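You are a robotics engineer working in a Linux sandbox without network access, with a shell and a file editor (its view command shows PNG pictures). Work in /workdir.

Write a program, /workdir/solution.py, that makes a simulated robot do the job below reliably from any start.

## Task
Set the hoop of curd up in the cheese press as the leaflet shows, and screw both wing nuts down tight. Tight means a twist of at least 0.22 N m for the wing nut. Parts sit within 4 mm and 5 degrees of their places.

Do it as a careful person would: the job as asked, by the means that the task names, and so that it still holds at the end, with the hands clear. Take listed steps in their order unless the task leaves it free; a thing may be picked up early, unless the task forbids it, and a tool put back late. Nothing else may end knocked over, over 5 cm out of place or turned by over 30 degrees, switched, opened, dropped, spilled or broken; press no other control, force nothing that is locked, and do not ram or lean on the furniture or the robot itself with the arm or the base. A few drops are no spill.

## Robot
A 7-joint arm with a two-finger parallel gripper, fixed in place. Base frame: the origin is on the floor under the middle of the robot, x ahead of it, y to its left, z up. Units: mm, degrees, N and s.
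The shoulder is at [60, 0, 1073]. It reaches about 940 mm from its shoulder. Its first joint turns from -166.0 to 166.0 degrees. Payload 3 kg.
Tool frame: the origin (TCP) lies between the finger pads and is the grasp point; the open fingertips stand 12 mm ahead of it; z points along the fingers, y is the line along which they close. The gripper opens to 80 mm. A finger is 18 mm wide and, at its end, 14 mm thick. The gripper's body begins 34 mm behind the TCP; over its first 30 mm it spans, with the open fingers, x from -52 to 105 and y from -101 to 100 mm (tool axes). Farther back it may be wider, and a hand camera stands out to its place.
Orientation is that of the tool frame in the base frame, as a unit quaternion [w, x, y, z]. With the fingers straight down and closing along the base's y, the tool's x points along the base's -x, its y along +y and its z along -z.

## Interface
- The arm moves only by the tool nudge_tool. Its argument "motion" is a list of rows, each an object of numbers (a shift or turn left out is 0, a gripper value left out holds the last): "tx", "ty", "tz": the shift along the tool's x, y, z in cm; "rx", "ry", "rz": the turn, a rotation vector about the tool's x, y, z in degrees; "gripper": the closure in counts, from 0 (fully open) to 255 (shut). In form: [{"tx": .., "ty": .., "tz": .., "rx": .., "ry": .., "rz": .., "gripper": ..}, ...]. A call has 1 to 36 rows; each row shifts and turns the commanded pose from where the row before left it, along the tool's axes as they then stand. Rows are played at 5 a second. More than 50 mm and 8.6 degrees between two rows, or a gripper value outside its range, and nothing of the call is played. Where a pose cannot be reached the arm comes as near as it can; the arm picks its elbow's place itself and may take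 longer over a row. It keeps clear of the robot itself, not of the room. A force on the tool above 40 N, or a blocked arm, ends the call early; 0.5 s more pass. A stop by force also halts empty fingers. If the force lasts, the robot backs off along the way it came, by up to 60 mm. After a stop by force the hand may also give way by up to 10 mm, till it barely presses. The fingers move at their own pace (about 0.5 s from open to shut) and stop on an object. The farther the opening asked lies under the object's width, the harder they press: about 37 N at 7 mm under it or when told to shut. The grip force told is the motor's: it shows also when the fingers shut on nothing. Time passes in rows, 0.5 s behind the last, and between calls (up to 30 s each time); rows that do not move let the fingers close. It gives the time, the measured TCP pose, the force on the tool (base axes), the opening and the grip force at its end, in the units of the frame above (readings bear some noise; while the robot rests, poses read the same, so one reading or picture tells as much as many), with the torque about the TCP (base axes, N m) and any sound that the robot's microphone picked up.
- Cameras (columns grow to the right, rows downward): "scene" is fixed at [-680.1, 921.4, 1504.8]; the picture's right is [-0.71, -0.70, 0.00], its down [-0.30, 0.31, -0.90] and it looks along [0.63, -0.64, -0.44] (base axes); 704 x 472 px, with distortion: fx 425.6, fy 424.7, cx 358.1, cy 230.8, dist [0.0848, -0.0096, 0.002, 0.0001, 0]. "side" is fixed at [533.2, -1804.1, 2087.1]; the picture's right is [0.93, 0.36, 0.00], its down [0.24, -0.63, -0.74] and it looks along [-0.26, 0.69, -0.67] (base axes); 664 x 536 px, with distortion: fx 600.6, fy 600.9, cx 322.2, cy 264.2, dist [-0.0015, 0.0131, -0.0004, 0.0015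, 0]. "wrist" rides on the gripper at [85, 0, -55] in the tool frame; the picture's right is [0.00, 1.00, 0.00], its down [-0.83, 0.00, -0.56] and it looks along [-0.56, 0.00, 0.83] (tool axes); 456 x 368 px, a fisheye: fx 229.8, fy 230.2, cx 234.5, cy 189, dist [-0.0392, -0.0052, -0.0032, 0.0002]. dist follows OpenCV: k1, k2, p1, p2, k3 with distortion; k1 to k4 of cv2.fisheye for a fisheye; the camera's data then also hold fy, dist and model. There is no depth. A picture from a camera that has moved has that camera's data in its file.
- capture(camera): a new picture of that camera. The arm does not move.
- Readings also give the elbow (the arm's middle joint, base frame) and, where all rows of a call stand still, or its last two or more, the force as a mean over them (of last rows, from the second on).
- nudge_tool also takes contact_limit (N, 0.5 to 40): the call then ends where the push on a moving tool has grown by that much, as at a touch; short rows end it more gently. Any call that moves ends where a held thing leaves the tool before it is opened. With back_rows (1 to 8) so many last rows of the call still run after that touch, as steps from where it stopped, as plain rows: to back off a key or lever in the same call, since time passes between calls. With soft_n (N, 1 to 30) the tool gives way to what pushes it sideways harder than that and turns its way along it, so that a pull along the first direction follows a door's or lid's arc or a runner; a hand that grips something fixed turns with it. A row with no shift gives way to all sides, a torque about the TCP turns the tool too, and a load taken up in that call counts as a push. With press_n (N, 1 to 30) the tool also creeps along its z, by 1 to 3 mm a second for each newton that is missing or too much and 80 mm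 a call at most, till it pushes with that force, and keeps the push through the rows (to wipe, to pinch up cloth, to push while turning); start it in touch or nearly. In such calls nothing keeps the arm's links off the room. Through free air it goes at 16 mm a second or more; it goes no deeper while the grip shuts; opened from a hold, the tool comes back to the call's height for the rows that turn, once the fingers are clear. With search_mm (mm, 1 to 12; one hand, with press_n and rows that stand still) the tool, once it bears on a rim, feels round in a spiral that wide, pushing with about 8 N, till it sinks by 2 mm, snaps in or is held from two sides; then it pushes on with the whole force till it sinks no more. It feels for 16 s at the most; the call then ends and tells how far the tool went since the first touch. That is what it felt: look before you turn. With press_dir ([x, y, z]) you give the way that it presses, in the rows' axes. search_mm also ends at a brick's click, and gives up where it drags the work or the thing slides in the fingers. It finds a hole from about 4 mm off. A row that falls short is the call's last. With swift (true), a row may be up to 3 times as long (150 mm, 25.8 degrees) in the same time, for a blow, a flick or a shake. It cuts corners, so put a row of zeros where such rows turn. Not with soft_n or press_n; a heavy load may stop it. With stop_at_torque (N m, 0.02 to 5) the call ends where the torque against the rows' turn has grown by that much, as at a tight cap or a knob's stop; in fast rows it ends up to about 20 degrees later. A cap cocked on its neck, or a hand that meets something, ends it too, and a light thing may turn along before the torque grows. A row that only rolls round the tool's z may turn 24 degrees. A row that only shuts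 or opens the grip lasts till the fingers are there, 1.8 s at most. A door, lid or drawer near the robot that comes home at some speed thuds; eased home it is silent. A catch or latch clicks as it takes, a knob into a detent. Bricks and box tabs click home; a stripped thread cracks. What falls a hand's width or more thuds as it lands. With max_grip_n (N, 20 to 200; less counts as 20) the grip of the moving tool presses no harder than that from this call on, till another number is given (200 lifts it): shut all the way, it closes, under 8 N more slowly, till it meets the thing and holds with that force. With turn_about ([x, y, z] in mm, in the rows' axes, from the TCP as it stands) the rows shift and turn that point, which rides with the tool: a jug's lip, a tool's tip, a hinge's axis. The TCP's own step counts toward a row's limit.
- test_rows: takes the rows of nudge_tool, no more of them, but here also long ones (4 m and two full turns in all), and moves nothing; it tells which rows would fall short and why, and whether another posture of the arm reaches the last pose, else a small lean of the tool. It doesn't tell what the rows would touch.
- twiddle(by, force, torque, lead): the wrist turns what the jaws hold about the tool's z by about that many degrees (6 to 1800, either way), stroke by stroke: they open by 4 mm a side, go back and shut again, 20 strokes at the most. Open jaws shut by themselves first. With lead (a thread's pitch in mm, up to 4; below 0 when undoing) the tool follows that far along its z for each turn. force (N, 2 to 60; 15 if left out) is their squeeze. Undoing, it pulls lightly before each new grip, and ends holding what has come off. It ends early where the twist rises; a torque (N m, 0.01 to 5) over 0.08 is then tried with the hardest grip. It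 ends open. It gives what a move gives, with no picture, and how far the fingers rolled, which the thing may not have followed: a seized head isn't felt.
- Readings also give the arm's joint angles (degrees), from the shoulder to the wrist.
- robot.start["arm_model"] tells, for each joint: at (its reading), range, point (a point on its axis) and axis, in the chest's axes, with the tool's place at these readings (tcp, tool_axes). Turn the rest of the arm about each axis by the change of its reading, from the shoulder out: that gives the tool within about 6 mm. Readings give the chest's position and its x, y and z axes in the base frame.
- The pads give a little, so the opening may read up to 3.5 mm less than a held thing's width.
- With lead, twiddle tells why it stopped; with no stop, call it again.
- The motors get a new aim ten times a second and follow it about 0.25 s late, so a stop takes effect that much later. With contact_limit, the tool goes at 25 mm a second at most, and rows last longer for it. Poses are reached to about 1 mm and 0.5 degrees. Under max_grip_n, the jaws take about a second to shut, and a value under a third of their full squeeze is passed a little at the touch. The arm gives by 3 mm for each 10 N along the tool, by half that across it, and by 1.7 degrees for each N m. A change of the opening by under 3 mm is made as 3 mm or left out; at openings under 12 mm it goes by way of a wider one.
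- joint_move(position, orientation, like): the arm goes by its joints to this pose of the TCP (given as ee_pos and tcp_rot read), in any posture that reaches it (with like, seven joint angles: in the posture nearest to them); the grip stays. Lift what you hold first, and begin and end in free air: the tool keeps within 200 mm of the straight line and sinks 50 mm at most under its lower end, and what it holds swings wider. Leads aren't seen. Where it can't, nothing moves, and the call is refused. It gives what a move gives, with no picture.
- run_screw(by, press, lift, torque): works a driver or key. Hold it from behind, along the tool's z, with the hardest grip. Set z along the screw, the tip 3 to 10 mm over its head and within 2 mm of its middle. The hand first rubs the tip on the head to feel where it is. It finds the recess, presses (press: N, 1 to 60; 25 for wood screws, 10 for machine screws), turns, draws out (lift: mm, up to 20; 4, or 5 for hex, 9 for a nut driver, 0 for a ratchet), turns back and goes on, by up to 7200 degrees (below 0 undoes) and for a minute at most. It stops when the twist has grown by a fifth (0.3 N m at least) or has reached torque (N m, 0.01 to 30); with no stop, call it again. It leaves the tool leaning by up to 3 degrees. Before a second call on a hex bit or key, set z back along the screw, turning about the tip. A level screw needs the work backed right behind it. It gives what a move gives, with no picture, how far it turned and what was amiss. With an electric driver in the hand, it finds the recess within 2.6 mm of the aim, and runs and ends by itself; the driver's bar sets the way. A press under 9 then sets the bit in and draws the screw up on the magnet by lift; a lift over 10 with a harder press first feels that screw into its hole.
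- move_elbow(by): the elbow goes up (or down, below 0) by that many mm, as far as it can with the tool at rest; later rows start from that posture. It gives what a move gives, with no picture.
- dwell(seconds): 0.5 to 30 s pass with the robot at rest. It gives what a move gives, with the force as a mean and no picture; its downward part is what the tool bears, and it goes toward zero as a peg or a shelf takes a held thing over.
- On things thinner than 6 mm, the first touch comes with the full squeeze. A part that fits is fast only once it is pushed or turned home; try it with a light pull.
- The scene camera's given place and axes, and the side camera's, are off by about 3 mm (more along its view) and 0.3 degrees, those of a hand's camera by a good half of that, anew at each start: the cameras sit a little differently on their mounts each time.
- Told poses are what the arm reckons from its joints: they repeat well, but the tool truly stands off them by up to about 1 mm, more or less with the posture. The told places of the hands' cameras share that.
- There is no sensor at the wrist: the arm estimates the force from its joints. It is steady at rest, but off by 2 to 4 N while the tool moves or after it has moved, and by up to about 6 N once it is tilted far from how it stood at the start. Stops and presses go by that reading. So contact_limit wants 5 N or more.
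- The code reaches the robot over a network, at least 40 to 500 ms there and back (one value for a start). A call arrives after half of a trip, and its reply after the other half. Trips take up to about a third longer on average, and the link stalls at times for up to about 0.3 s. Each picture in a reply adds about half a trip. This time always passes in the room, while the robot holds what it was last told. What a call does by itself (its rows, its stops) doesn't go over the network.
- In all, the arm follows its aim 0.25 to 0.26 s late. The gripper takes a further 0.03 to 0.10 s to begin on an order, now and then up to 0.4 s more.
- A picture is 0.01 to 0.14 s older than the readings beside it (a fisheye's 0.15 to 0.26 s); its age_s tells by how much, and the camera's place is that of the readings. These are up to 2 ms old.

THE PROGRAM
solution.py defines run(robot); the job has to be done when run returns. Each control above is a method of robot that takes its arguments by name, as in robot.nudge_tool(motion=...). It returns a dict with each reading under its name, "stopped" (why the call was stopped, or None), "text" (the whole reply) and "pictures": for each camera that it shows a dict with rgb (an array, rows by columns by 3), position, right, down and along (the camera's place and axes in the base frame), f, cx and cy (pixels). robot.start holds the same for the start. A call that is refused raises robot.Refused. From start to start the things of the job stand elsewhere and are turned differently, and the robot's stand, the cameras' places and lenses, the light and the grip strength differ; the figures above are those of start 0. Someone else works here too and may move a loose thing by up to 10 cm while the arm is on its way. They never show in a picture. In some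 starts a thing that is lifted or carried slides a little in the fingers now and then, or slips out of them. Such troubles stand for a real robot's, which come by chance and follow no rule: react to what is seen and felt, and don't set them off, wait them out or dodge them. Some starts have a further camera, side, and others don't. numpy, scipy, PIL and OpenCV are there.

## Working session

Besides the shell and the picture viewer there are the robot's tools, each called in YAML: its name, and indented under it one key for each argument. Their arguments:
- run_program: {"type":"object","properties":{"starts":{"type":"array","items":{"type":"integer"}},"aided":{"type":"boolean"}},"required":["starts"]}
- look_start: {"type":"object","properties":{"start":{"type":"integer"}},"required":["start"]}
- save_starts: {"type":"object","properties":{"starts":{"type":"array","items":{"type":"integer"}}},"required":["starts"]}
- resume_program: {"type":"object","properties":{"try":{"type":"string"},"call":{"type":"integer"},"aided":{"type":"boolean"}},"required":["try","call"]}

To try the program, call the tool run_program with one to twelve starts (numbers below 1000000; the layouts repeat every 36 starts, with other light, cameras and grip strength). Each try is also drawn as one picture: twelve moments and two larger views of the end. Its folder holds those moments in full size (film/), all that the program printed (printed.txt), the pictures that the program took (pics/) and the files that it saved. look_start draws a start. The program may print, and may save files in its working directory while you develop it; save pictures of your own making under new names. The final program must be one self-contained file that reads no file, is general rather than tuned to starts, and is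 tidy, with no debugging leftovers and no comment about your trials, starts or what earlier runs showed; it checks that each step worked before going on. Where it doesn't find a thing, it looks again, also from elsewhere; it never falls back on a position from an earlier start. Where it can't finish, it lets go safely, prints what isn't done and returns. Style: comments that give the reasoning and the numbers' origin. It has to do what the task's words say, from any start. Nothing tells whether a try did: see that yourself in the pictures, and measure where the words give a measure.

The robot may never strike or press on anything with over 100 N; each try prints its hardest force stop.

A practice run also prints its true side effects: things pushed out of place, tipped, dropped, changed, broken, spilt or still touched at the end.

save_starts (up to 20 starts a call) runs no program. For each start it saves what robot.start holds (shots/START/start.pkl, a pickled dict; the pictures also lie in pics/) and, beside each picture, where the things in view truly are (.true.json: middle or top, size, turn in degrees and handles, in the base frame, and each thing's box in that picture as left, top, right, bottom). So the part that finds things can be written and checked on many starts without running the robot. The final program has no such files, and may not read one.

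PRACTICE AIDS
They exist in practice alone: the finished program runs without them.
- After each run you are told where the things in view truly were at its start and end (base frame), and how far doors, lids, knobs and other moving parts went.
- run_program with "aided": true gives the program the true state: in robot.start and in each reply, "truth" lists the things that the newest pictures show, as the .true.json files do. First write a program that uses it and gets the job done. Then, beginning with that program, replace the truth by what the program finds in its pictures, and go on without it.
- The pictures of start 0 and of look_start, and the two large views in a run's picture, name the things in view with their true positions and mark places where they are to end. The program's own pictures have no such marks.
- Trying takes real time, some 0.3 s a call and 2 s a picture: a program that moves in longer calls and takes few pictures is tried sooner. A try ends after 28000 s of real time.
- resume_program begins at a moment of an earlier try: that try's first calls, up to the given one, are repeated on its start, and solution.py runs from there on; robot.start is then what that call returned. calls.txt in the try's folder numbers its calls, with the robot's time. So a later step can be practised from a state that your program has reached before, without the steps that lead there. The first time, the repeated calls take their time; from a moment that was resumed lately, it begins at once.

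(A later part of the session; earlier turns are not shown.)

```bash
cd /workdir; cat src/10_geometry.py src/20_parts.py src/30_arm.py
```

```text
import copy
import functools
import itertools

import cv2
import numpy as np
from scipy.spatial import cKDTree
from scipy.spatial.transform import Rotation

X, Y, Z = np.eye(3)


# ---------------------------------------------------------------- geometry

def unit(v):
    v = np.asarray(v, float)
    return v / (np.linalg.norm(v, axis=-1, keepdims=True) + 1e-12)


def norm(v):
    return float(np.linalg.norm(v))


def from_rotvec(v):
    return cv2.Rodrigues(np.radians(v))[0]


def rotvec(R):
    return np.degrees(cv2.Rodrigues(np.ascontiguousarray(R))[0].ravel())


def turn(axis, degrees):
    return from_rotvec(unit(axis) * degrees)


def spin(axis, degrees):
    """Rotations about x, y or z (0, 1, 2) for one angle or an array of them."""
    t = np.radians(degrees)
    R = np.zeros(np.shape(t) + (3, 3))
    i, j = (axis + 1) % 3, (axis + 2) % 3
    R[..., axis, axis], R[..., i, i], R[..., j, j], R[..., j, i], R[..., i, j] = 1, np.cos(t), np.cos(t), np.sin(t), -np.sin(t)
    return R


def twist(R):
    """How far a rotation turns about the vertical, apart from its tilt."""
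    return float(np.degrees(np.arctan2(R[1, 0] - R[0, 1], R[0, 0] + R[1, 1])))


def angle(a, b):
    return float(np.degrees(np.arccos(np.clip(unit(a) @ unit(b), -1, 1))))


def swing(a, b):
    """The smallest rotation that takes direction a to direction b."""
    axis = np.cross(a, b)
    if norm(axis) < 1e-9:
        axis = np.cross(a, X if abs(unit(a)[0]) < 0.9 else Y)
    return turn(axis, angle(a, b))


def heading(v):
    return float(np.degrees(np.arctan2(v[1], v[0])))


def level(v):
    return np.array([v[0], v[1], 0.0])


class Pose:
    """A place p and a rotation R; @ chains poses or maps points."""

    def __init__(self, p=(0, 0, 0), R=np.eye(3)):
        self.p, self.R = np.array(p, float), np.array(R, float)

    def __matmul__(self, other):
        if isinstance(other, Pose):
            return Pose(self.R @ other.p + self.p, self.R @ other.R)
        return np.asarray(other, float) @ self.R.T + self.p

    def __add__(self, shift):
        return Pose(self.p + shift, self.R)

    def inv(self):
        return Pose(-self.R.T @ self.p, self.R.T)

    def moved(self, d):
        """Shifted by d[:3] and turned about its own origin by the rotation vector d[3:]."""
        return Pose(self.p + d[:3], from_rotvec(d[3:]) @ self.R)

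    def toward(self, other, share):
        return self.moved(share * self.gap_to(other))

    def gap_to(self, other):
        return np.r_[other.p - self.p, rotvec(other.R @ self.R.T)]

    @property
    def axis(self):
        return self.R[:, 2]


class Solid:
    """A flat outline that is either spun about z (as r, z pairs) or given a thickness along z."""

    CELL = 0.25     # mm per cell of the outline's raster

    def __init__(self, outline, depth=None, at=Pose(), faint=()):
        self.outline, self.depth, self.at, self.faint = np.array(outline, float), depth, at, faint
        self.to_local = at.inv()
        ahead = np.roll(self.outline, -1, 0)
        area = np.sum(self.outline[:, 0] * ahead[:, 1] - self.outline[:, 1] * ahead[:, 0])
        self.normals = unit((ahead - self.outline)[:, ::-1] * [1, -1]) * np.sign(area)
        low, high = self.outline.min(0), self.outline.max(0)
        self.origin = low - 2 * self.CELL
        cells = (self.outline - self.origin) / self.CELL
        self.raster = np.zeros(np.ceil(cells.max(0)[::-1]).astype(int) + 3, np.uint8)
        cv2.fillPoly(self.raster, [np.round(cells * 8).astype(np.int32)], 1, shift=3)
        if depth is None:
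            self.low, self.high = np.array([-high[0], -high[0], low[1]]), np.array([high[0], high[0], high[1]])
        else:
            self.low, self.high = np.r_[low, depth[0]], np.r_[high, depth[1]]

    def contains(self, q):
        """For points in the solid's own axes."""
        flat = (np.hypot(q[..., 0], q[..., 1]), q[..., 2]) if self.depth is None else (q[..., 0], q[..., 1])
        i, j = (np.clip((flat[k] - self.origin[k]) / self.CELL + 0.5, 0, self.raster.shape[1 - k] - 1).astype(int)
                for k in (0, 1))
        return (self.raster[j, i] > 0) & (q[..., 2] >= self.low[2]) & (q[..., 2] <= self.high[2])

    def hides(self, eye, points):
        """Which points the solid hides from the eye: their rays are sampled where they cross its box."""
        eye, points = self.to_local @ eye, self.to_local @ points
        ray = eye - points + 1e-9
        a, b = (self.low - points) / ray, (self.high - points) / ray
        length = np.linalg.norm(ray, axis=1)
        first = np.maximum(np.minimum(a, b).max(1), 1.0 / length)    # a point doesn't hide itself
        last = np.minimum(np.maximum(a, b).min(1), 1)
        hidden = first < last
        if hidden.any():
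            steps = int(np.clip(((last - first) * length)[hidden].max() / 0.8, 4, 120))
            t = first[hidden, None] + (last - first)[hidden, None] * np.linspace(0, 1, steps)
            hidden[hidden] = self.contains(points[hidden, None] + t[..., None] * ray[hidden, None]).any(1)
        return hidden

    def skin(self, step):
        """Points spread over the surface, and their outward normals."""
        found = []
        for a, b, n in zip(self.outline, np.roll(self.outline, -1, 0), self.normals):
            for u, v in np.linspace(a, b, int(np.ceil(norm(b - a) / step)) + 1):
                if self.depth is not None:
                    z = np.linspace(*self.depth, int(np.ceil(np.ptp(self.depth) / step)) + 1)
                    found.append(np.c_[u + 0 * z, v + 0 * z, z, np.tile([n[0], n[1], 0], (len(z), 1))])
                elif max(a[0], b[0]) > 0:
                    t = np.linspace(0, 2 * np.pi, max(8, int(6.3 * u / step)), endpoint=False)
                    c, s = np.cos(t), np.sin(t)
                    found.append(np.c_[u * c, u * s, v + 0 * t, n[0] * c, n[0] * s, n[1] + 0 * t])
        if self.depth is not None:
            grid = np.mgrid[self.low[0]:self.high[0]:step, self.low[1]:self.high[1]:step].reshape(2, -1).T + step / 2
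            for z, side in zip(self.depth, (-1, 1)):
                face = np.c_[grid, np.tile([z, 0, 0, side], (len(grid), 1))]
                found.append(face[self.contains(face[:, :3])])
        found = np.vstack(found)
        return self.at @ found[:, :3], found[:, 3:] @ self.at.R.T

    def edges(self, eye, step):
        """Points on the rims and outlines that may show from the eye, with their tangents.

        The third array holds the same points a hair off the surface, for the test of what is hidden."""
        eye = self.to_local @ eye
        out, ahead, normals = self.outline, np.roll(self.outline, -1, 0), self.normals
        corners = unit(normals + np.roll(normals, 1, 0))
        found = []

        def line(a, b, off):
            count = max(1, int(norm(b - a) / step))
            points = a + (b - a) * ((np.arange(count) + 0.5) / count)[:, None]
            found.append((points, np.tile(unit(b - a), (count, 1)), points + 0.5 * off))

        for k, (a, b, n, c) in enumerate(zip(out, ahead, normals, corners)):
            if self.depth is None:
                if a[0] > 0 and k not in self.faint:
                    t = np.linspace(0, 2 * np.pi, max(12, int(6.3 * a[0] / step)), endpoint=False)
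                    radial = np.c_[np.cos(t), np.sin(t), 0 * t]
                    points = a[0] * radial + a[1] * Z
                    found.append((points, np.cross(Z, radial), points + 0.5 * (c[0] * radial + c[1] * Z)))
                if n[0] > 0.5:
                    # The outline of a cone runs where its normal is square to the line of sight.
                    cosine = (a[0] - n[1] * (eye[2] - a[1]) / n[0]) / (np.hypot(eye[0], eye[1]) + 1e-9)
                    for side in (-1, 1) if abs(cosine) < 1 else ():
                        t = np.arctan2(eye[1], eye[0]) + side * np.arccos(cosine)
                        radial = np.array([np.cos(t), np.sin(t), 0])
                        line(a[0] * radial + a[1] * Z, b[0] * radial + b[1] * Z, radial)
            else:
                for z, side in zip(self.depth, (-1, 1)):
                    line(np.r_[a, z], np.r_[b, z], unit(np.r_[n, side]))
                if n @ normals[k - 1] < 0.3:
                    line(np.r_[a, self.depth[0]], np.r_[a, self.depth[1]], np.r_[c, 0])
        points, tangents, lifted = (np.vstack(column) for column in zip(*found))
        return self.at @ points, tangents @ self.at.R.T, self.at @ lifted


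def box(x, y, z):
    return Solid([(x[0], y[0]), (x[1], y[0]), (x[1], y[1]), (x[0], y[1])], depth=z)


def tube(outer, inner, low, high, x=0.0, y=0.0, faint=()):
    return Solid([(inner, low), (outer, low), (outer, high), (inner, high)], at=Pose((x, y, 0)), faint=faint)


# ---------------------------------------------------------------- the parts
# Sizes in mm, measured by fitting these shapes to close pictures. Each part's origin is the
# middle of its underside as it sits in the press.

class Kind:
    """What all parts of one name share. rests lists how it may lie: its tilt about x, the turn
    about the vertical after which it looks the same again (0 for any), and its roll about its axis."""

    def __init__(self, name, colour, solids, step=4.0, rests=((0, 0, 0),)):
        self.name, self.colour, self.solids, self.rests = name, colour, solids, rests
        self.pieces, normals = zip(*(s.skin(step) for s in solids))
        self.skin, self.normals = np.vstack(self.pieces), np.vstack(normals)
        self.low, self.high = self.skin.min(0), self.skin.max(0)
        self.radius, self.height = self.high[0], self.high[2]
        self.middle = (self.low + self.high) * Z / 2
        self.reach = np.linalg.norm(self.skin - self.middle, axis=1).max()


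class Thing:
    def __init__(self, kind, pose):
        self.kind, self.pose = kind, pose

    @property
    def middle(self):
        return self.pose @ self.kind.middle

    @property
    def tilt(self):
        return angle(self.pose.axis, Z)

    def hides(self, eye, points):
        ray = points - eye
        along = np.clip(ray @ (self.middle - eye) / (ray ** 2).sum(1), 0, 1)
        near = np.linalg.norm(eye + along[:, None] * ray - self.middle, axis=1) < self.kind.reach
        if near.any():
            local = self.pose.inv()
            near[near] = np.any([s.hides(local @ eye, local @ points[near]) for s in self.kind.solids], 0)
        return near

    def overlaps(self, other):
        """Whether the two would be in each other, by more than a fit's error."""
        if norm(self.middle - other.middle) > self.kind.reach + other.kind.reach:
            return False
        points = (other.pose.inv() @ self.pose) @ self.kind.skin
        return np.any([s.contains(s.to_local @ points) for s in other.kind.solids], 0).mean() > 0.08


DECK = 24.5         # top of the press's wooden base
ROD_X = 82.0        # the rods stand this far from its middle
ROD_TOP = 220.0
THREAD_END = 181.0  # below this the rods are a little thicker
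BOARD_THICK = 12.0
PEGS = [(150, -35), (205, -35), (150, 25), (205, 25)]   # in the board's axes; the collars come on two
WING = [(10, 1.6), (23.3, 15.3), (22.3, 20.8), (18.8, 23.3), (11.4, 20.1), (7, 12.5)]

BASE = Kind("press base", "dark wood",
            [box((-104.9, 104.9), (-61.8, 61.8), (0, 22.8))]
            + [tube(3.9, 0, DECK + 6, ROD_TOP, x, faint=(1,)) for x in (-ROD_X, ROD_X)]
            + [tube(2.4, 0, DECK, DECK + 10, x, y) for x in (-41.8, 41.8) for y in (-41.8, 41.8)],
            step=5, rests=[(0, 180, 0)])
PAN = Kind("drip pan", "plain", [Solid([(0, 0), (53.7, 0), (57.3, 17), (54.4, 17), (50.9, 2.5), (0, 2.5)])], step=5)
CUP = Kind("drain cup", "blue", [Solid([(0, 0), (48.2, 0), (48.8, 28), (46, 28), (45.5, 3.2), (0, 3.2)])], step=5)
HOOP = Kind("hoop", "plain", [Solid([(0, 0), (44.5, 0), (44.5, 90), (42.4, 90), (42.4, 53.6), (0, 53.6)])], step=5)
FOLLOWER = Kind("follower", "light wood", [Solid([(0, 0), (40.6, 0), (40.6, 12.6), (12, 12.6), (12, 40), (0, 40)])])
BLOCK = Kind("pusher block", "dark wood", [Solid([(0, 16), (13, 16), (13, 0), (21.7, 0), (21.7, 36), (0, 36)])],
             rests=[(0, 0, 0), (90, 360, 0), (180, 0, 0)])
BAR = Kind("cross bar", "dark wood",
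           [box((-99.9, 99.9), (-14.9, 14.9), (0, 17.7))] + [tube(4.9, 0, 17.6, 17.7, x) for x in (-ROD_X, ROD_X)],
           rests=[(0, 180, 0)])
HOLE = Kind("hole in the bar", "dark wood", [tube(14, 4.9, 0, 17.7)])
ROD_END = Kind("rod's end", "plain", [Solid([(0, -1.2), (3.9, -1.2), (2.8, 0), (0, 0)])])
SPRING = Kind("spring", "red", [Solid([(5.3, 1.7), (7, 0), (8.8, 1.7), (8.8, 28.3), (7, 30), (5.3, 28.3)], faint=(1, 4))],
              step=3, rests=[(0, 0, 0), (90, 180, 0)])
COLLAR = Kind("collar", "brass", [tube(11.9, 4.8, 0, 8)], step=3, rests=[(0, 0, 0), (90, 180, 0)])
NUT = Kind("wing nut", "plain",
           [tube(10, 4.4, 0, 12)]
           + [Solid(np.multiply(WING, [side, 1]), depth=(-2, 2), at=Pose(R=turn(X, 90))) for side in (-1, 1)],
           step=3, rests=[(0, 180, 0), (90, 360, -15), (90, 360, 15), (125, 360, 0)])
BOARD = Kind("board", "mat", [box((-329.8, 329.8), (-149.7, 149.7), (-BOARD_THICK, 0)), box((-322.1, 322.1), (-141.9, 141.9), (-0.1, 0))],
             step=8)
PEG_SET = Kind("pegs", "light wood", [tube(4, 0, 0, 18, x, y) for x, y in PEGS])
# The leaflet, 420 mm wide, leans back behind the board. This slab is larger than it and stands a little before it.
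SHEET = Pose((0, 178, -BOARD_THICK), turn(X, 54))
LEAFLET = Kind("leaflet", "plain", [Solid([(-226, 0), (226, 0), (226, 340), (-226, 340)], depth=(-1, 0), at=SHEET + Y * -15)],
               step=12)

# A finger, from its pad's face outward, and a slightly larger shape for what it hides.
UPRIGHT = Pose(R=[[0, 0, 1], [1, 0, 0], [0, 1, 0]])
FINGER = Kind("finger", "plain", [Solid([(9.1, -4.8), (9.1, 9.6), (14.2, 9.6), (14.2, -4.8), (15.2, -4.9), (26.5, -22.2),
                                         (26.5, -35), (17.4, -35), (17.4, -22.2), (8.3, -4.9)], (-9.4, 9.4), UPRIGHT)])
FINGER_SHADE = Kind("finger", "plain", [Solid([(-0.3, -5), (-0.3, 12.5), (16, 12.5), (17, -3), (28, -20), (28, -35),
                                               (12, -35), (12, -20), (8, -5)], (-10, 10), UPRIGHT)])


# ---------------------------------------------------------------- the arm

OPEN = 80.0


class Trouble(Exception):
    """A step didn't go as meant; the caller looks again and decides."""


class Chain:
    """The arm's kinematics, to foresee its reach and where its links will be.

    The links' lengths are those of arm_model, written for the arm stretched straight up."""

    UPPER, FORE, HAND = np.array([82.5, 0, 316]), np.array([-82.5, 0, 384]), np.array([-88, 0, 207])

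    def __init__(self, start):
        model = start["arm_model"]
        self.shoulder = np.add(start["chest position"], model["point"][0])
        self.range = np.array(model["range"]) + [4, -4]
        # The elbow is straight at 27 degrees, and an arm that has passed that point doesn't come back.
        self.range[3, 0] = 36

    def forward(self, q):
        """The tool's pose, and a point on each joint's axis and that axis."""
        R, p, points, axes = np.eye(3), self.shoulder, np.empty((7, 3)), np.empty((7, 3))
        for i, link in enumerate((None, None, self.UPPER, self.FORE, None, self.HAND, None)):
            points[i], axes[i] = p, R[:, 2 - i % 2]
            R = R @ spin(2 - i % 2, q[i])
            p = p if link is None else p + R @ link
        return Pose(p, R), points, axes

    def allowed(self, q, spare=0):
        return np.all((q > self.range[:, 0] + spare) & (q < self.range[:, 1] - spare), axis=-1)

    def postures(self, tool):
        """Elbow-up joint angles for a pose, in closed form for every 6 degrees of the last joint."""
        q7 = np.arange(self.range[6, 0] + 3, self.range[6, 1], 6.0)
        V = tool.R @ spin(2, -q7)
        e = np.einsum("nij,ni->nj", V, self.shoulder - tool.p + V @ self.HAND)    # wrist to shoulder
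        a, b = norm(self.UPPER), norm(self.FORE)
        with np.errstate(invalid="ignore"):
            q4 = angle(self.UPPER, self.FORE) + np.degrees(np.arccos(((e ** 2).sum(1) - a * a - b * b) / (2 * a * b)))
            d = -self.FORE - spin(1, -q4) @ self.UPPER      # the same line in the forearm's axes
            q6 = np.degrees(np.arctan2(e[:, 0], -e[:, 2]) - np.arccos(-d[:, 2] / np.hypot(e[:, 0], e[:, 2])))
        f = np.einsum("nij,nj->ni", spin(1, q6), e)
        q5 = (np.degrees(np.arctan2(d[:, 1], d[:, 0]) - np.arctan2(f[:, 1], f[:, 0])) + 180) % 360 - 180
        U = V @ spin(1, -q6) @ spin(2, -q5) @ spin(1, -q4)
        side = np.sign(-U[:, 2, 0])
        q123 = np.degrees([np.arctan2(side * U[:, 1, 2], side * U[:, 0, 2]), side * np.arccos(np.clip(U[:, 2, 2], -1, 1)),
                           np.arctan2(side * U[:, 2, 1], -side * U[:, 2, 0])])
        q = np.c_[q123.T, q4, q5, q6, q7]
        return q[self.allowed(q) & (np.abs(q[:, 2]) < 85) & (np.abs(q[:, 4]) < 130)]

    def follow(self, q, goal):
        """Joints for a pose near that of q, by least joint motion as the arm itself does; None if out of range."""
        for _ in range(8):
            tool, points, axes = self.forward(q)
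            gap = tool.gap_to(goal)
            if np.abs(gap).max() < 0.3:
                return q if self.allowed(q) else None
            jacobian = np.vstack([np.radians(np.cross(axes, tool.p - points).T), axes.T])
            step = jacobian.T @ np.linalg.solve(jacobian @ jacobian.T + 1e-4 * np.eye(6), gap)
            q = q + step * min(1, 20 / np.abs(step).max())
        return None

    def stretch(self, tool):
        """How near the wrist can be to the shoulder for this pose."""
        line = self.shoulder - (tool.p - self.HAND[2] * tool.axis)
        along = line @ tool.axis
        return np.hypot(along, norm(line - along * tool.axis) + self.HAND[0])

    def reaches(self, tool):
        return self.stretch(tool) < 717     # the span of the arm with the elbow at its limit

    def balls(self, q):
        """Balls that cover the forearm and the wrist, which bulges 130 mm to one side."""
        _, points, axes = self.forward(q)
        wrist, fore, side, roll = points[4], axes[4], axes[5], axes[6]
        head = points[6] - self.HAND[2] * roll
        centres = [wrist, wrist + 40 * side, wrist + 80 * side, wrist + 85 * side - 55 * fore,
                   wrist + 80 * side - 110 * fore, wrist + 55 * side - 165 * fore, wrist - 220 * fore,
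                   wrist - 290 * fore, (wrist + head) / 2, head - 30 * roll, head + 15 * roll, head + 55 * roll]
        return np.array(centres), np.array([56, 60, 55, 45, 42, 48, 62, 62, 54, 52, 50, 48])


def between(a, b, way=0, mm=45.0, degrees=8.0, ease=False):
    """Poses from a to b. The turn is split into one about the vertical and a tilt, so that what
    hangs level stays level; way adds a whole turn to go round the other side."""
    yaw = twist(b.R @ a.R.T)
    tilt = rotvec(spin(2, -yaw) @ b.R @ a.R.T)
    yaw -= 360 * np.sign(yaw) * way
    count = max(1, int(np.ceil(max(norm(b.p - a.p) / mm, np.hypot(yaw, norm(tilt)) / degrees))))
    steps = np.ones(count)
    if ease and count > 1:
        steps = np.r_[0.5, steps[1:], 0.5]
    return [Pose(a.p + s * (b.p - a.p), spin(2, s * yaw) @ from_rotvec(s * tilt) @ a.R)
            for s in np.cumsum(steps) / steps.sum()]


class Arm:
    """Turns poses into rows and keeps the newest readings."""

    def __init__(self, robot):
        self.robot, self.chain = robot, Chain(robot.start)
        self.read(robot.start)
        self.aim = self.tool    # rows count from the commanded pose, which the arm misses by up to 1 mm

    def read(self, reply):
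        w, x, y, z = reply["tcp_rot"]
        self.tool = Pose(reply["ee_pos"], Rotation.from_quat([x, y, z, w]).as_matrix())
        self.q, self.gap = np.array(reply["joint angles"]), reply["finger_gap"]
        self.force, self.torque = np.array(reply["wrist_force"]), np.array(reply["ft_torque"])
        self.stopped, self.reply = reply["stopped"], reply

    def play(self, poses, **options):
        """Go through the poses; a number among them is an opening for the jaws. True if nothing stopped the arm."""
        for first in range(0, len(poses), 36):
            rows = []
            for pose in poses[first:first + 36]:
                if not isinstance(pose, Pose):
                    rows.append({"gripper": int(round(255 * (1 - np.clip(pose, 0, OPEN) / OPEN)))})
                    continue
                step = self.aim.inv() @ pose
                rows.append(dict(zip(("tx", "ty", "tz", "rx", "ry", "rz"), np.r_[step.p / 10, rotvec(step.R)].tolist())))
                self.aim = pose
            self.read(self.robot.nudge_tool(motion=rows, **options))
            miss = self.tool.gap_to(self.aim)
            if self.stopped or "press_n" in options or norm(miss[:3]) > 12 or norm(miss[3:]) > 6:
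                self.aim = self.tool
                return not self.stopped and "press_n" in options
        return True

    def line(self, goal, mm=20.0, degrees=8.0, **options):
        return self.play(between(self.aim, goal, mm=mm, degrees=degrees, ease=True), **options)

    def travel(self, steps):
        """Carry out a plan of Room.plan."""
        for step in steps:
            if isinstance(step, list):
                done = self.play(step)
            else:
                goal = self.chain.forward(step)[0]
                x, y, z, w = Rotation.from_matrix(goal.R).as_quat().tolist()
                try:
                    self.read(self.robot.joint_move(position=goal.p.tolist(), orientation=[w, x, y, z], like=step.tolist()))
                except self.robot.Refused as refusal:
                    raise Trouble(f"no change of posture: {refusal}") from None
                done = not self.stopped
                self.aim = goal if done else self.tool
            if not done:
                raise Trouble(f"stopped on the way: {self.stopped or 'out of reach'}")

    def settle(self, goal, mm=0.35, degrees=0.35):
        """The joints stick within about a millimetre of their aim: shift the aim till the reading fits."""
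        for _ in range(5):
            miss = self.tool.gap_to(goal)
            if norm(miss[:2]) < mm and abs(miss[2]) < 2 * mm and norm(miss[3:]) < degrees:
                break
            self.line(self.aim.moved(0.8 * miss))

    def jaws(self, gap):
        self.play([gap])

    def roll(self, degrees, step, sink=0.0):
        """Poses that roll the tool about its own z from its aim, and sink it along that."""
        count = int(np.ceil(abs(degrees) / step))
        return [self.aim @ Pose(Z * sink * i / count, spin(2, degrees * i / count)) for i in range(1, count + 1)]

    def rest(self, seconds=0.5):
        self.read(self.robot.dwell(seconds=seconds))
```

```bash
cd /workdir; cat src/80_job.py | head -330
```

```text
# ---------------------------------------------------------------- the job

TOUCH = 6           # N; the force reading is off by up to 4 N while the arm moves
PITCH = 1.25        # mm per turn of the rods' M8 thread
COLLAR_TOP = 210.0
FREE_RUN = 1980     # degrees; a nut meets its collar after 6.5 mm, or 1870 degrees, and binds 290 later
WING_GAP = 22.0     # the hub is 20 mm wide; at this opening the wings bear on the fingers after 42 degrees
BINDING = 0.45      # N m as read; a nut that is still pressing the stack together reads up to this
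TIGHT = 0.6         # only one that has bound hard reads this, and with the reading's error of 0.2 it is well over 0.22


class Job:
    def __init__(self, robot):
        self.arm = Arm(robot)
        self.scene = Scene(robot, self.arm)
        self.held = self.grip = None    # the part in the hand, in the tool's axes, and how it is held
        self.spun = []                  # the nuts that have had their free run

    # ------------------------------------------------------------ choosing

    def seat(self, step):
        kind, x, z, entry, host = step
        pose = self.scene.base.pose @ Pose((x, 0, z))
        for thing in self.scene.stack:
            if thing.kind is host:
                off = level(thing.pose.p - pose.p)      # half a millimetre of the play goes toward the press's middle
                pose += unit(off) * max(0, norm(off) - 0.5)
        return Seat(kind, pose, entry - z)

    def rests(self, thing, rest):
        """Seats on free spots of the mat, near the robot, for a part tilted so."""
        scene, kind, found = self.scene, thing.kind, []
        tree = scene.room(thing).tree
        roll = heading(thing.pose.R[2, 1::-1]) if 45 < thing.tilt < 170 else 0      # a lying part keeps its upper side up
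        for spot in scene.board.pose @ grid(steps(240, 40), [-124] * (kind is BAR) + [-100, -65], [0]):
            pose = scene.finder.lay(kind, scene.board.pose.R @ spin(0, rest) @ spin(2, roll), spot).pose
            free, roomy = tree.query(pose @ kind.skin[::3] + Z * 10)[0].min(), tree.query(spot + Z * 100)[0]   # for part and hand
            if free > 8:
                cost = norm(spot - self.arm.chain.shoulder) - 6 * min(free, 10 if kind is BAR else 45) - 9 * min(roomy, 120)
                found.append((cost, Seat(kind, pose, in_press=False)))
        return [seat for _, seat in sorted(found, key=lambda f: f[0])[:2]]

    def carry_plan(self, room, q, start, grip, held, seat, repose):
        """The tool's pose at the seat and the steps that lead to the hover over it, or None."""
        body, plans = Body(grip.width, held), []
        for tool in itertools.islice(seat.tools(room, grip, held.pose, start), 8):
            plan = room.plan(q, start, [seat.hover(tool), tool, seat.away(tool)], body, repose)
            if plan:
                plans.append((plan[1][6], tool, plan[0]))
                # A nut has to be turned a good way before the first change of grip.
                if held.kind is not NUT or not seat.in_press or -130 < plan[1][6] < -60:
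                    return plans[-1][1:]
        return min(plans, key=lambda p: abs(p[0] + 110))[1:] if plans else None

    def holds(self, thing, room, seats):
        """Yields (grip, opening, pose to look from, pose to grip at) for the ways to take a part, the best first."""
        rest, fitting = self.scene.room(thing), {}

        def appraise(grip):
            tool = grip.on(thing)
            for extra, gap, back in ((0, 17, -tool.axis), (1, 17, Z), (3, 9, -tool.axis), (4, 9, Z)):
                before, gap = tool + back * 55, grip.width + gap
                clear = room.clear([tool, before], Body(gap))
                if clear >= 0:
                    if grip.family not in fitting:
                        fitting[grip.family] = any(any(seat.tools(rest, grip, grip.held, tool)) for seat in seats)
                    postures = fitting[grip.family] and room.postures(tool)
                    if postures and rest.clear([tool, self.lifted(thing, tool)], Body(grip.width)) >= 0:
                        return (extra + postures[0][0] + 1.2 * max(0, 3.5 - clear)
                                + 0.08 * max(0, room.chain.stretch(tool) - 680), (grip, gap, before, tool))
                    break
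            return None

        candidates = []
        for grip in grips(thing.kind):
            R = thing.pose.R @ grip.tool.R
            if R[2, 2] < -0.4 and abs(R[2, 1]) < 0.36 and (grip.cost < SHIFT_ONLY or not seats[0].in_press) \
                    and room.chain.reaches(thing.pose @ grip.tool):
                candidates.append((grip.cost + 0.08 * angle(R[:, 2], -Z) + 0.025 * norm(rotvec(R @ self.arm.aim.R.T)), grip))
        return best_first(candidates, appraise)

    def choose(self, thing, seats):
        """A way to take the part that also lets the hand set it into one of the seats: (hold, seat, steps) or None."""
        room, rest = self.scene.room(), self.scene.room(thing)
        for count, hold in enumerate(itertools.islice(self.holds(thing, room, seats), 25)):
            grip, gap, before, tool = hold
            lifted = self.lifted(thing, tool)
            plan = room.plan(self.arm.q, self.arm.aim, [before, tool, lifted], Body(min(gap, self.arm.gap)))
            for seat in seats if plan else ():
                if self.carry_plan(rest, plan[1], lifted, grip, Thing(thing.kind, grip.held), seat, count > 2):
                    return hold, seat, plan[0]
        return None

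    def lifted(self, thing, tool):
        """40 mm up, which clears the pegs, or out of the press; at full stretch it draws in on the way."""
        height = (self.scene.base.pose.inv() @ thing.pose.p)[2]
        entry = next(step[3] for step in STEPS if step[0] is thing.kind) if height > 20 else 0
        return rise(self.arm.chain, tool, tool.p[2] + max(40, entry + 12 - height))[-1]

    def decide(self, things, step):
        """(part, hold, seat, steps): straight into the press if that can be done, else to a better place on the mat."""
        # Near the mat the hand can't tip a part by a full right angle, but a squat one rights itself: the nut
        # from up to 49 degrees, the block from 45.
        for rest in (None, 0, 20, 35, 90, 75):
            for thing in things:
                if rest and (thing.tilt < 45 or thing.kind is SPRING and rest != 90):
                    continue
                seats = [self.seat(step)] if rest is None else self.rests(thing, rest)
                choice = seats and self.choose(thing, seats)
                if choice:
                    return (thing, *choice)
        return None

    # ------------------------------------------------------------ taking and setting down

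    def reach(self, step):
        """Bring the open hand before a part for this step, and look at it from there: (part, grip, pose to grip at, seat)."""
        arm, scene, seen, inspected = self.arm, self.scene, None, None
        for _ in range(8):
            things = [seen] if seen else sorted(scene.wanted(step[0]), key=lambda t: t.tilt > 45)
            if not things:
                raise Trouble(f"the {step[0].name} isn't in sight")
            choice = self.decide(things, step)
            thing = choice[0] if choice else things[0]
            # How a block or a nut lies is hard to tell from afar, and a wrong guess may seem to allow no grip.
            if (not choice or thing.tilt > 45 and thing.kind is not SPRING) \
                    and not (inspected and norm(inspected.pose.gap_to(thing.pose)) < 20):
                seen = inspected = scene.inspect(thing)
                continue
            if not choice:
                self.shove(thing)
                seen = inspected = scene.inspect(thing)
                continue
            _, (grip, gap, before, tool), seat, plan = choice
            if gap < arm.gap - 3:
                arm.jaws(gap)
            arm.travel(plan)
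            if gap > arm.gap + 3:
                arm.jaws(gap)
            seen = scene.relocate(thing, [scene.look()])
            if seen:
                move = thing.pose.gap_to(seen.pose)
                shifted = grip.on(seen)
                before = shifted + (before.p - tool.p)
                if norm(move[:3]) < 12 and norm(move[3:]) < 12 and scene.room().clear([shifted, before], Body(gap)) > -1:
                    arm.line(before.toward(shifted, 0.2))
                    return seen, grip, shifted, seat
        raise Trouble(f"the {step[0].name} isn't where it was seen")

    def shove(self, thing):
        """Push a part that can't be gripped where it lies a little way into the open, with the shut fingers."""
        arm, scene, body, ways = self.arm, self.scene, Body(0), []
        room, rest, skin = scene.room(), scene.room(thing), thing.pose @ thing.kind.skin
        for degrees, length in itertools.product(range(0, 360, 15), (20, 40)):
            way = spin(2, degrees) @ X
            there = skin + way * length
            free = [rest.tree.query(skin + way * d)[0].min() for d in np.linspace(0, length, 5)]
            if scene.finder.on_table(there).all() and np.ptp(rest.floor(np.vstack([thing.middle, there]))) < 1 \
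                    and min(free) > min(3, free[0] - 1):
                ways.append((0.05 * norm(thing.middle + way * length - arm.chain.shoulder) - min(free[-1], 30), degrees, length))
        for _, degrees, length in sorted(ways):
            way = spin(2, degrees) @ X
            behind = level(thing.middle) + way * (((skin - thing.middle) @ way).min() - 14)     # a finger is 18 mm wide
            for z, half_turn in itertools.product((rest.top - BOARD_THICK, rest.top), (0, 180)):
                start = Pose(behind + Z * (z + 13.5), spin(2, degrees + half_turn) @ DOWN)
                over, end = start + Z * 55, start + way * (length + 5)
                if skin[:, 2].max() > z + 5 and room.clear([start, over], body) >= 0 and rest.clear([start, end], body) >= 0:
                    plan = room.plan(arm.q, arm.aim, [over, start, end], body)
                    if plan:
                        arm.jaws(0)
                        arm.travel(plan[0])
                        self.approach(start)
                        arm.line(end, mm=3, contact_limit=TOUCH + 2)
                        thing.pose += way * max(0, (arm.tool.p - start.p) @ way - 5)
                        arm.line(arm.aim + way * -5)
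                        arm.line(arm.aim + Z * 55)
                        return
        raise Trouble(f"no way to grip the {thing.kind.name}")

    def pick(self, step):
        """Take a part for this step, and tell where it is to go."""
        arm = self.arm
        thing, grip, tool, seat = self.reach(step)
        gap = arm.gap
        self.approach(tool)
        if grip.felt:
            arm.line(arm.aim + Z * -(grip.felt + 3), mm=1, contact_limit=TOUCH)
        arm.jaws(0)
        self.scene.loose.remove(thing)
        # The pads centre and square the part; along them it stays where it stood.
        miss = arm.tool.inv() @ thing.pose @ grip.tool
        self.held = Thing(thing.kind, Pose(miss.p * [1, 0, 1], spin(1, rotvec(miss.R)[1])) @ grip.held)
        self.grip = grip
        self.check_grip(gap)
        done = arm.line(self.lifted(thing, arm.aim), mm=10)
        self.check_grip(gap)
        if not done:
            raise Trouble(f"stopped while lifting: {arm.stopped}")
        return seat

    def approach(self, tool):
        """Go to a grip with open jaws, ready to stop at a touch."""
        arm, start = self.arm, self.arm.aim
        for _ in range(2):      # a stop in free air is the force reading's noise, so try once more
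            if arm.line(tool, mm=5, contact_limit=TOUCH):
                return arm.settle(tool, 0.8, 1.0)
            if norm(arm.tool.p - tool.p) < 3:       # a fingertip on the table
                return arm.line(arm.aim + Z * 0.8)
        arm.line(start)
        raise Trouble("the fingers met something on their way to a grip")

    def check_grip(self, gap=None):
        """The opening reads up to 3.5 mm under the width of what is held, and 0 on nothing."""
        if not max(self.grip.width - 4, 1.0) < self.arm.gap < self.grip.width + 3:
            name, self.held = self.held.kind.name, None
            self.arm.jaws(gap or self.grip.release)
            raise Trouble(f"the {name} isn't in the fingers")

    def look_at_held(self):
        """Take a picture, and from it how the part lies in the fingers now."""
        view = self.scene.look()
        thing, score = self.scene.sight_held(view, self.held)
        if score > LIKELY:
            self.held.pose = view.tool.inv() @ thing.pose
        view.hand.append(thing)
        return view

    def line_up(self, step, seat):
        """Carry the part to the hover over its seat and centre it by sight. Returns the tool's pose at the seat."""
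        arm, scene, tool, aside = self.arm, self.scene, None, []
        for _ in range(5):
            room = scene.room()
            if tool is None or room.clear([tool, seat.hover(tool)], Body(self.grip.width)) < -1.5:
                choice = self.carry_plan(room, arm.q, arm.aim, self.grip, self.held, seat, False) \
                    or self.carry_plan(room, arm.q, arm.aim, self.grip, self.held, seat, True)
                if not choice:
                    raise Trouble(f"no way to bring the {seat.kind.name} to its place")
                tool = choice[0]
                try:
                    arm.travel(choice[1])
                finally:
                    self.check_grip()
            else:
                arm.line(seat.hover(tool))
                self.check_grip()
            if seat.in_press and seat.kind is BAR and not aside:
                aside = self.look_aside()
            view = self.look_at_held()
            if seat.in_press:
                if not scene.sight_press(aside + [view]):
                    raise Trouble("the press isn't where it was")
                seat = self.seat(step)
            now = view.tool @ self.held.pose
            turns = (0, 180) if seat.kind is BAR else [twist(now.R @ seat.pose.R.T)]
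            tool = min((seat.turned(a) @ self.held.pose.inv() for a in turns), key=lambda t: norm(view.tool.gap_to(t)[3:]))
            off = view.tool.gap_to(seat.hover(tool))
            if norm(off[:3]) < 5 and norm(off[3:]) < 4 or not seat.in_press:
                return tool, seat
        raise Trouble(f"the {seat.kind.name} doesn't keep still in the fingers")

    def look_aside(self):
        """The held bar hides the far rod, so the press's turn is taken from a picture from beside the hover."""
        arm, scene, hover = self.arm, self.scene, self.arm.aim
        across = scene.base.pose.R[:, 1] * np.sign(scene.base.pose.R[:, 1] @ (arm.chain.shoulder - hover.p))
        aside, room = hover + 75 * across + 25 * Z, scene.room()
        if room.trace(arm.q, between(hover, aside)) is None or room.clear([hover, aside], Body(arm.gap, self.held)) < 0:
            return []
        arm.line(aside)
        self.check_grip()
        view = self.look_at_held()
        arm.line(hover)
        self.check_grip()
        return [view]

    def centre_bar(self, z, degrees):
        """Bring the held bar to a height, level, with its near hole on the rod and turned so against the press."""
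        arm = self.arm
        arm.line(arm.aim + Z * (z - (arm.tool @ self.held.pose).p[2]), mm=3, contact_limit=TOUCH)
        for _ in range(5):
            self.check_grip()
            view = self.look_at_held()
            bar = view.hand.pop().pose
            hole, off = self.scene.sight_rod(view, bar)
            yaw = (twist(self.scene.base.pose.R @ bar.R.T) + degrees + 90) % 180 - 90
            if norm(off) < 0.4 and abs(yaw) < 0.17 and angle(bar.axis, Z) < 0.8:
                break
            step = Pose(hole + off, spin(2, yaw) @ swing(bar.axis, Z)) @ Pose(-hole)
            arm.line(arm.aim.toward(step @ arm.aim + Z * (z - (step @ bar).p[2]), 0.75))

    def thread_bar(self):
        """Ease the bar over the rods' ends and the step where their thread ends. True if it passed both.

        Its holes have a millimetre of play. The far one can't be seen, so where the bar catches it is tried
        again, then 1.1 mm to either side. It is pushed only 4.5 mm on: more would cant it in the pads."""
        arm, found = self.arm, 0.0
        for z in self.scene.base.pose.p[2] + np.array([ROD_TOP, THREAD_END]):
            for found in found + np.array([0, 0, 0.4, -0.4]):
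                self.centre_bar(z + 3, found)
                arm.line(arm.aim + Z * (z - 4.5 - (arm.tool @ self.held.pose).p[2]), mm=1.5, contact_limit=TOUCH)
                self.check_grip()
                self.look_at_held()
                if (arm.tool @ self.held.pose @ [X * -ROD_X, X * ROD_X])[:, 2].max() < z - 2.2:
                    break
            else:
                return False
        return True

    def lower(self, tool, seat):
        """Lower the part into its seat. True if the hand may let go.

        Most parts are lowered till they bear. The bar would rock on the block and wedge on the rods if one
        end were pushed, so it and what goes on it are only brought to their height. So is a nut that
        goes on the mat: a push would lever its wings' tips out of the pads."""
        arm, kind = self.arm, seat.kind
        if seat.in_press:
            arm.line(tool + Z * (seat.depth + 4))
            if kind is not BAR:
                arm.settle(tool + Z * (seat.depth + 4), 0.3, 0.5)
            elif self.thread_bar():
                tool = arm.tool + Z * (seat.pose.p - arm.tool @ self.held.pose.p)[2]
            else:
                return False
        end = 0.5 if kind in ((BAR, SPRING, COLLAR) if seat.in_press else (NUT,)) else -4
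        searched, over, stalls = kind is BAR or not seat.in_press, np.inf, 0
        while stalls < 2:
            arm.line(arm.aim + Z * (tool.p[2] + end - arm.tool.p[2]), mm=3, contact_limit=TOUCH)
            self.check_grip()
            before, over = over, arm.tool.p[2] - tool.p[2]
```

```bash
cd /workdir; cat src/80_job.py | tail -n +331
```

```text
            if over < (min(3.0, 0.5 * seat.depth) if seat.in_press else 5):
                return True
            stalls += over > before - 3
            if over > seat.depth - 4.5 and not searched:
                searched = True
                arm.play([arm.aim] * 2, press_n=3, search_mm=4, press_dir=(arm.aim.R.T @ -Z).tolist())
        # What is well on its rod, but canted by the grip, slides home when it is let go.
        return seat.in_press and kind in (SPRING, COLLAR) and over < seat.depth - 8

    def lift(self, z):
        """Raise the hand gently, since what sticks on the rods would lift the press. True if it came up."""
        arm = self.arm
        return any(arm.line(arm.aim + Z * (z - arm.aim.p[2]), mm=5, contact_limit=TOUCH + 1) for _ in range(4))

    def set_down(self, step, seat):
        """Bring the held part to rest in a seat. The hand still holds it."""
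        for _ in range(4):
            tool, seat = self.line_up(step, seat)
            if self.lower(tool, seat) or not self.lift(seat.hover(tool).p[2]):
                return seat
        raise Trouble(f"the {seat.kind.name} doesn't go into its place")

    def let_go(self, seat):
        """Open the hand and draw it back. Returns the part where it was left."""
        arm = self.arm
        thing = Thing(seat.kind, arm.tool @ self.held.pose)
        R = thing.pose.R if thing.tilt > 45 else swing(thing.pose.axis, Z) @ thing.pose.R
        if seat.in_press:
            thing.pose = Pose(level(thing.pose.p) + Z * seat.pose.p[2], R)
        else:
            thing = self.scene.finder.lay(seat.kind, R, thing.middle)
        self.held = None
        arm.line(arm.aim + Z * 0.7)     # so that the pads don't drag on it
        arm.jaws(self.grip.release)
        arm.line(seat.away(arm.aim), mm=10)
        return thing

    def sits_right(self, step, thing, least=LIKELY):
        """Look at a part in the press, from elsewhere too if need be, and enter it there if it sits right."""
        scene, seen = self.scene, None
        x, y, _ = scene.board.pose.inv() @ thing.middle
        in_press = scene.base.pose.inv() @ thing.pose
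        rides = thing.kind in RIDERS    # till the nuts are down, the bar's ends may be 7 mm up or down
        scene.stack.append(thing)
        for yaw in (None, 50, -50):
            for view in [scene.look()] if yaw is None else scene.look_from([(x, y - 15, 300, yaw, OPEN)]):
                scene.sight_press([view])
                score = scene.sight_seated([view], thing)
                off = thing.pose.p - scene.base.pose @ (step[1], 0, step[2])
                if score > least and norm(off[:2]) < 3.8 and abs(off[2]) < (9 if rides else 3.5) and thing.tilt < (15 if rides else 4.5):
                    return True
                seen = Thing(thing.kind, thing.pose) if score > SURE else seen
                thing.pose = scene.base.pose @ in_press
        scene.stack.remove(thing)
        scene.loose += [seen] if seen else []
        return False

    def put_in(self, step):
        """Bring a part into the press; one that can't go straight in is first set down on the mat."""
        for _ in range(4):
            seat = self.pick(step)
            try:
                seat = self.set_down(step, seat)
            except Trouble:
                if not self.held and seat.in_press:     # it slipped out, maybe right over its seat
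                    self.free_hand()
                    if self.sits_right(step, Thing(seat.kind, seat.pose), SURE):
                        return
                raise
            if seat.in_press and seat.kind is NUT:
                self.start_thread()
            thing = self.let_go(seat)
            if not seat.in_press:
                self.scene.loose.append(thing)
            elif self.sits_right(step, thing):
                return
            else:
                raise Trouble(f"the {thing.kind.name} doesn't sit right")
        raise Trouble(f"the {step[0].name} stays out of reach")

    # ------------------------------------------------------------ the nuts

    def start_thread(self):
        """Give the held nut half a turn about its own axis, so that it can't fall off the rod's end."""
        arm, room = self.arm, self.scene.room()
        centre = arm.aim @ self.held.pose.p
        stroke = [Pose(centre - Z * PITCH * a / 360, spin(2, -a)) @ Pose(-centre) @ arm.aim for a in np.arange(1, 23) * 180 / 22]
        while stroke and room.trace(arm.q, stroke, 15) is None:
            stroke.pop()
        arm.play(stroke, stop_at_torque=0.5)

    def hover_nut(self, nut, lead=0):
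        """Go over a nut on its rod, turned ahead of it by some degrees. Returns the pose to grip it at."""
        arm, room = self.arm, self.scene.room()
        tools = [Pose(nut.pose.p, spin(2, heading(nut.pose.R[:, 0]) - lead + a)) @ HUB_GRIP for a in (0, 180)]
        plans = [(plan[1][6], tool, plan[0]) for tool in tools
                 for plan in [room.plan(arm.q, arm.aim, [tool + Z * 45, tool], Body(arm.gap))] if plan]
        if not plans:
            raise Trouble("no way to a nut on its rod")
        _, tool, plan = min(plans, key=lambda p: abs(p[0] - arm.q[6]))
        arm.travel(plan)
        return tool

    def sight_nut(self, nut):
        """Look at a nut from two opposite sides, so that the camera's errors cancel. True if it is on its rod."""
        arm, scene = self.arm, self.scene
        if norm(arm.aim.p - Z * 45 - nut.pose @ HUB_GRIP.p) > 10:
            self.hover_nut(nut)
        arm.jaws(40)
        views = [scene.look()]
        arm.play(arm.roll(np.clip(180 if arm.q[6] < -45 else -180, -190 - arm.q[6], 100 - arm.q[6]), 22.5))
        views.append(scene.look())
        scene.sight_press(views)
        return scene.sight_seated(views, nut) > LIKELY

    def grip_nut(self, nut, gap, lead=0):
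        """Close the jaws round the hub of a nut that has just been sighted, down to an opening."""
        tool = self.hover_nut(nut, lead)
        self.approach(tool)
        self.arm.settle(tool)
        self.arm.jaws(gap)

    def wind(self, degrees, step, gap):
        """Turn the nut between the jaws, with a change of grip after each half turn. Tells how far, if the twist stopped it."""
        arm, turned = self.arm, 0.0
        while turned < degrees - 1:
            if arm.q[6] > 45:   # the wrist's last joint ends at 119 degrees; at 58 mm the jaws pass the wings
                back = arm.roll(-180, 22.5)
                arm.play([58] + back + [back[-1], gap])
            if not 15 < arm.gap < 30:
                raise Trouble("the hand lost the nut")
            stroke, before = min(degrees - turned, 36 * step, 70 - arm.q[6]), arm.tool
            growth = max(0.15, BINDING - arm.torque[2])     # the stop counts from the reading at the call's start
            if not arm.play(arm.roll(stroke, step, PITCH * stroke / 360), stop_at_torque=growth) or arm.torque[2] > BINDING:
                return turned + (10 - twist(arm.tool.R @ before.R.T)) % 360 - 10
            turned += stroke
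        return None

    def leave_nut(self, nut):
        arm = self.arm
        nut.pose = arm.tool @ HUB_GRIP.inv()
        arm.jaws(40)
        arm.line(arm.aim + Z * 45, mm=10)

    def run_down(self, nut):
        """Spin a nut down to its collar by count, and check by its height that it has taken the thread."""
        for _ in range(6):
            if not self.sight_nut(nut):
                self.scene.stack.remove(nut)
                raise Trouble("the nut isn't on its rod")
            over = (self.scene.base.pose.inv() @ nut.pose.p)[2] - COLLAR_TOP
            if over < 1.8:
                return
            self.grip_nut(nut, 0)
            self.wind((over - 0.5) / PITCH * 360 if nut in self.spun else FREE_RUN - 180, 22.5, 0)
            self.spun.append(nut)
            self.leave_nut(nut)
        raise Trouble("the nut doesn't take the thread")

    def tighten(self, nut):
        """Turn a nut slowly by its wings till it binds hard. Tells how far it was turned.

        The jaws stay just clear of the hub, whose slipping in the pads would read like a tight nut. From
        about 0.9 N m the whole press turns on the mat; hence the small last steps, and the watch on it."""
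        arm, scene, turned = self.arm, self.scene, 0.0
        if not self.sight_nut(nut):
            raise Trouble("a nut can't be seen on its rod")
        self.grip_nut(nut, WING_GAP, 30)
        press = scene.base.pose
        while turned < 1800:
            stroke = 12 if arm.torque[2] > 0.3 else 72
            stopped_at = self.wind(stroke, 2.0, WING_GAP)
            turned += stroke if stopped_at is None else stopped_at + 3
            for _ in range(0 if stopped_at is None else 6):
                arm.rest()
                if arm.torque[2] >= TIGHT:
                    break
                arm.play(arm.roll(0.6, 0.6))
            if arm.torque[2] > 0.3:
                scene.follow_press(scene.look(), nut.pose.p)
                if arm.torque[2] >= TIGHT or twist(press.R @ scene.base.pose.R.T) > 2.5:
                    self.leave_nut(nut)
                    return turned
        self.leave_nut(nut)
        raise Trouble("a nut doesn't bind")

    # ------------------------------------------------------------ the whole

    def free_hand(self):
        """After trouble: set down what is held, open the jaws and draw back."""
        arm = self.arm
        for rest in (0, 90):
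            for seat in self.rests(Thing(self.held.kind, arm.tool @ self.held.pose), rest) if self.held else ():
                try:
                    if self.held:
                        self.scene.loose.append(self.let_go(self.set_down(None, seat)))
                except Trouble:
                    pass
        if self.held:       # no way to a free spot: lower it where it is, till it bears on something
            arm.line(arm.aim + Z * (self.scene.base.pose.p[2] - BOARD_THICK - arm.aim.p[2]), mm=5, contact_limit=TOUCH)
            self.held = None
            arm.jaws(self.grip.release)
        elif arm.reply["grasp_force"] > 10:     # still on a nut's hub
            arm.jaws(58)
        arm.line(arm.aim + arm.aim.axis * -30, mm=5, contact_limit=TOUCH + 4)

    def attempt(self, name, action, *arguments):
        """Do one thing; after trouble, look at everything anew and try again."""
        for tries_left in range(5, -1, -1):
            try:
                return action(*arguments)
            except Trouble as trouble:
                print(f"{name}: {trouble}")
                self.free_hand()
                if not tries_left:
                    raise
                self.scene.survey()

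    def do_step(self, number):
        stack = self.scene.stack
        if len(stack) == number:
            self.put_in(STEPS[number])
        if stack[number].kind is NUT:
            self.run_down(stack[number])

    def work(self):
        self.scene.begin()
        for number, step in enumerate(STEPS):
            self.attempt(step[0].name, self.do_step, number)
        # The bar rocks on the block, so both nuts bind together. One that turned on a good way after
        # the other was tightened may have shifted the stack, so then the other is tried again.
        for i, nut in enumerate(sorted(self.scene.stack[-2:], key=lambda t: -t.pose.p[2]) * 2):
            if self.attempt("tightening", self.tighten, nut) < 45 and i > 0:
                break

    def stand_clear(self):
        arm = self.arm
        if self.held:
            self.free_hand()
        if self.scene.base:
            room, body = self.scene.room(), Body(arm.gap)
            plan = room.plan(arm.q, arm.aim, [room.hub(arm.aim, body) + Z * 30], body)
            if plan:
                arm.travel(plan[0])


def run(robot):
    job = Job(robot)
    try:
        job.work()
    except (Trouble, robot.Refused) as trouble:
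        left = [step[0].name for step in STEPS[len(job.scene.stack):]] + ["tightening the nuts"]
        print(f"Stopped: {trouble}. Not done: {', '.join(left)}.")
    try:
        job.stand_clear()
    except (Trouble, robot.Refused) as trouble:
        print(f"The hand couldn't move away: {trouble}.")
```

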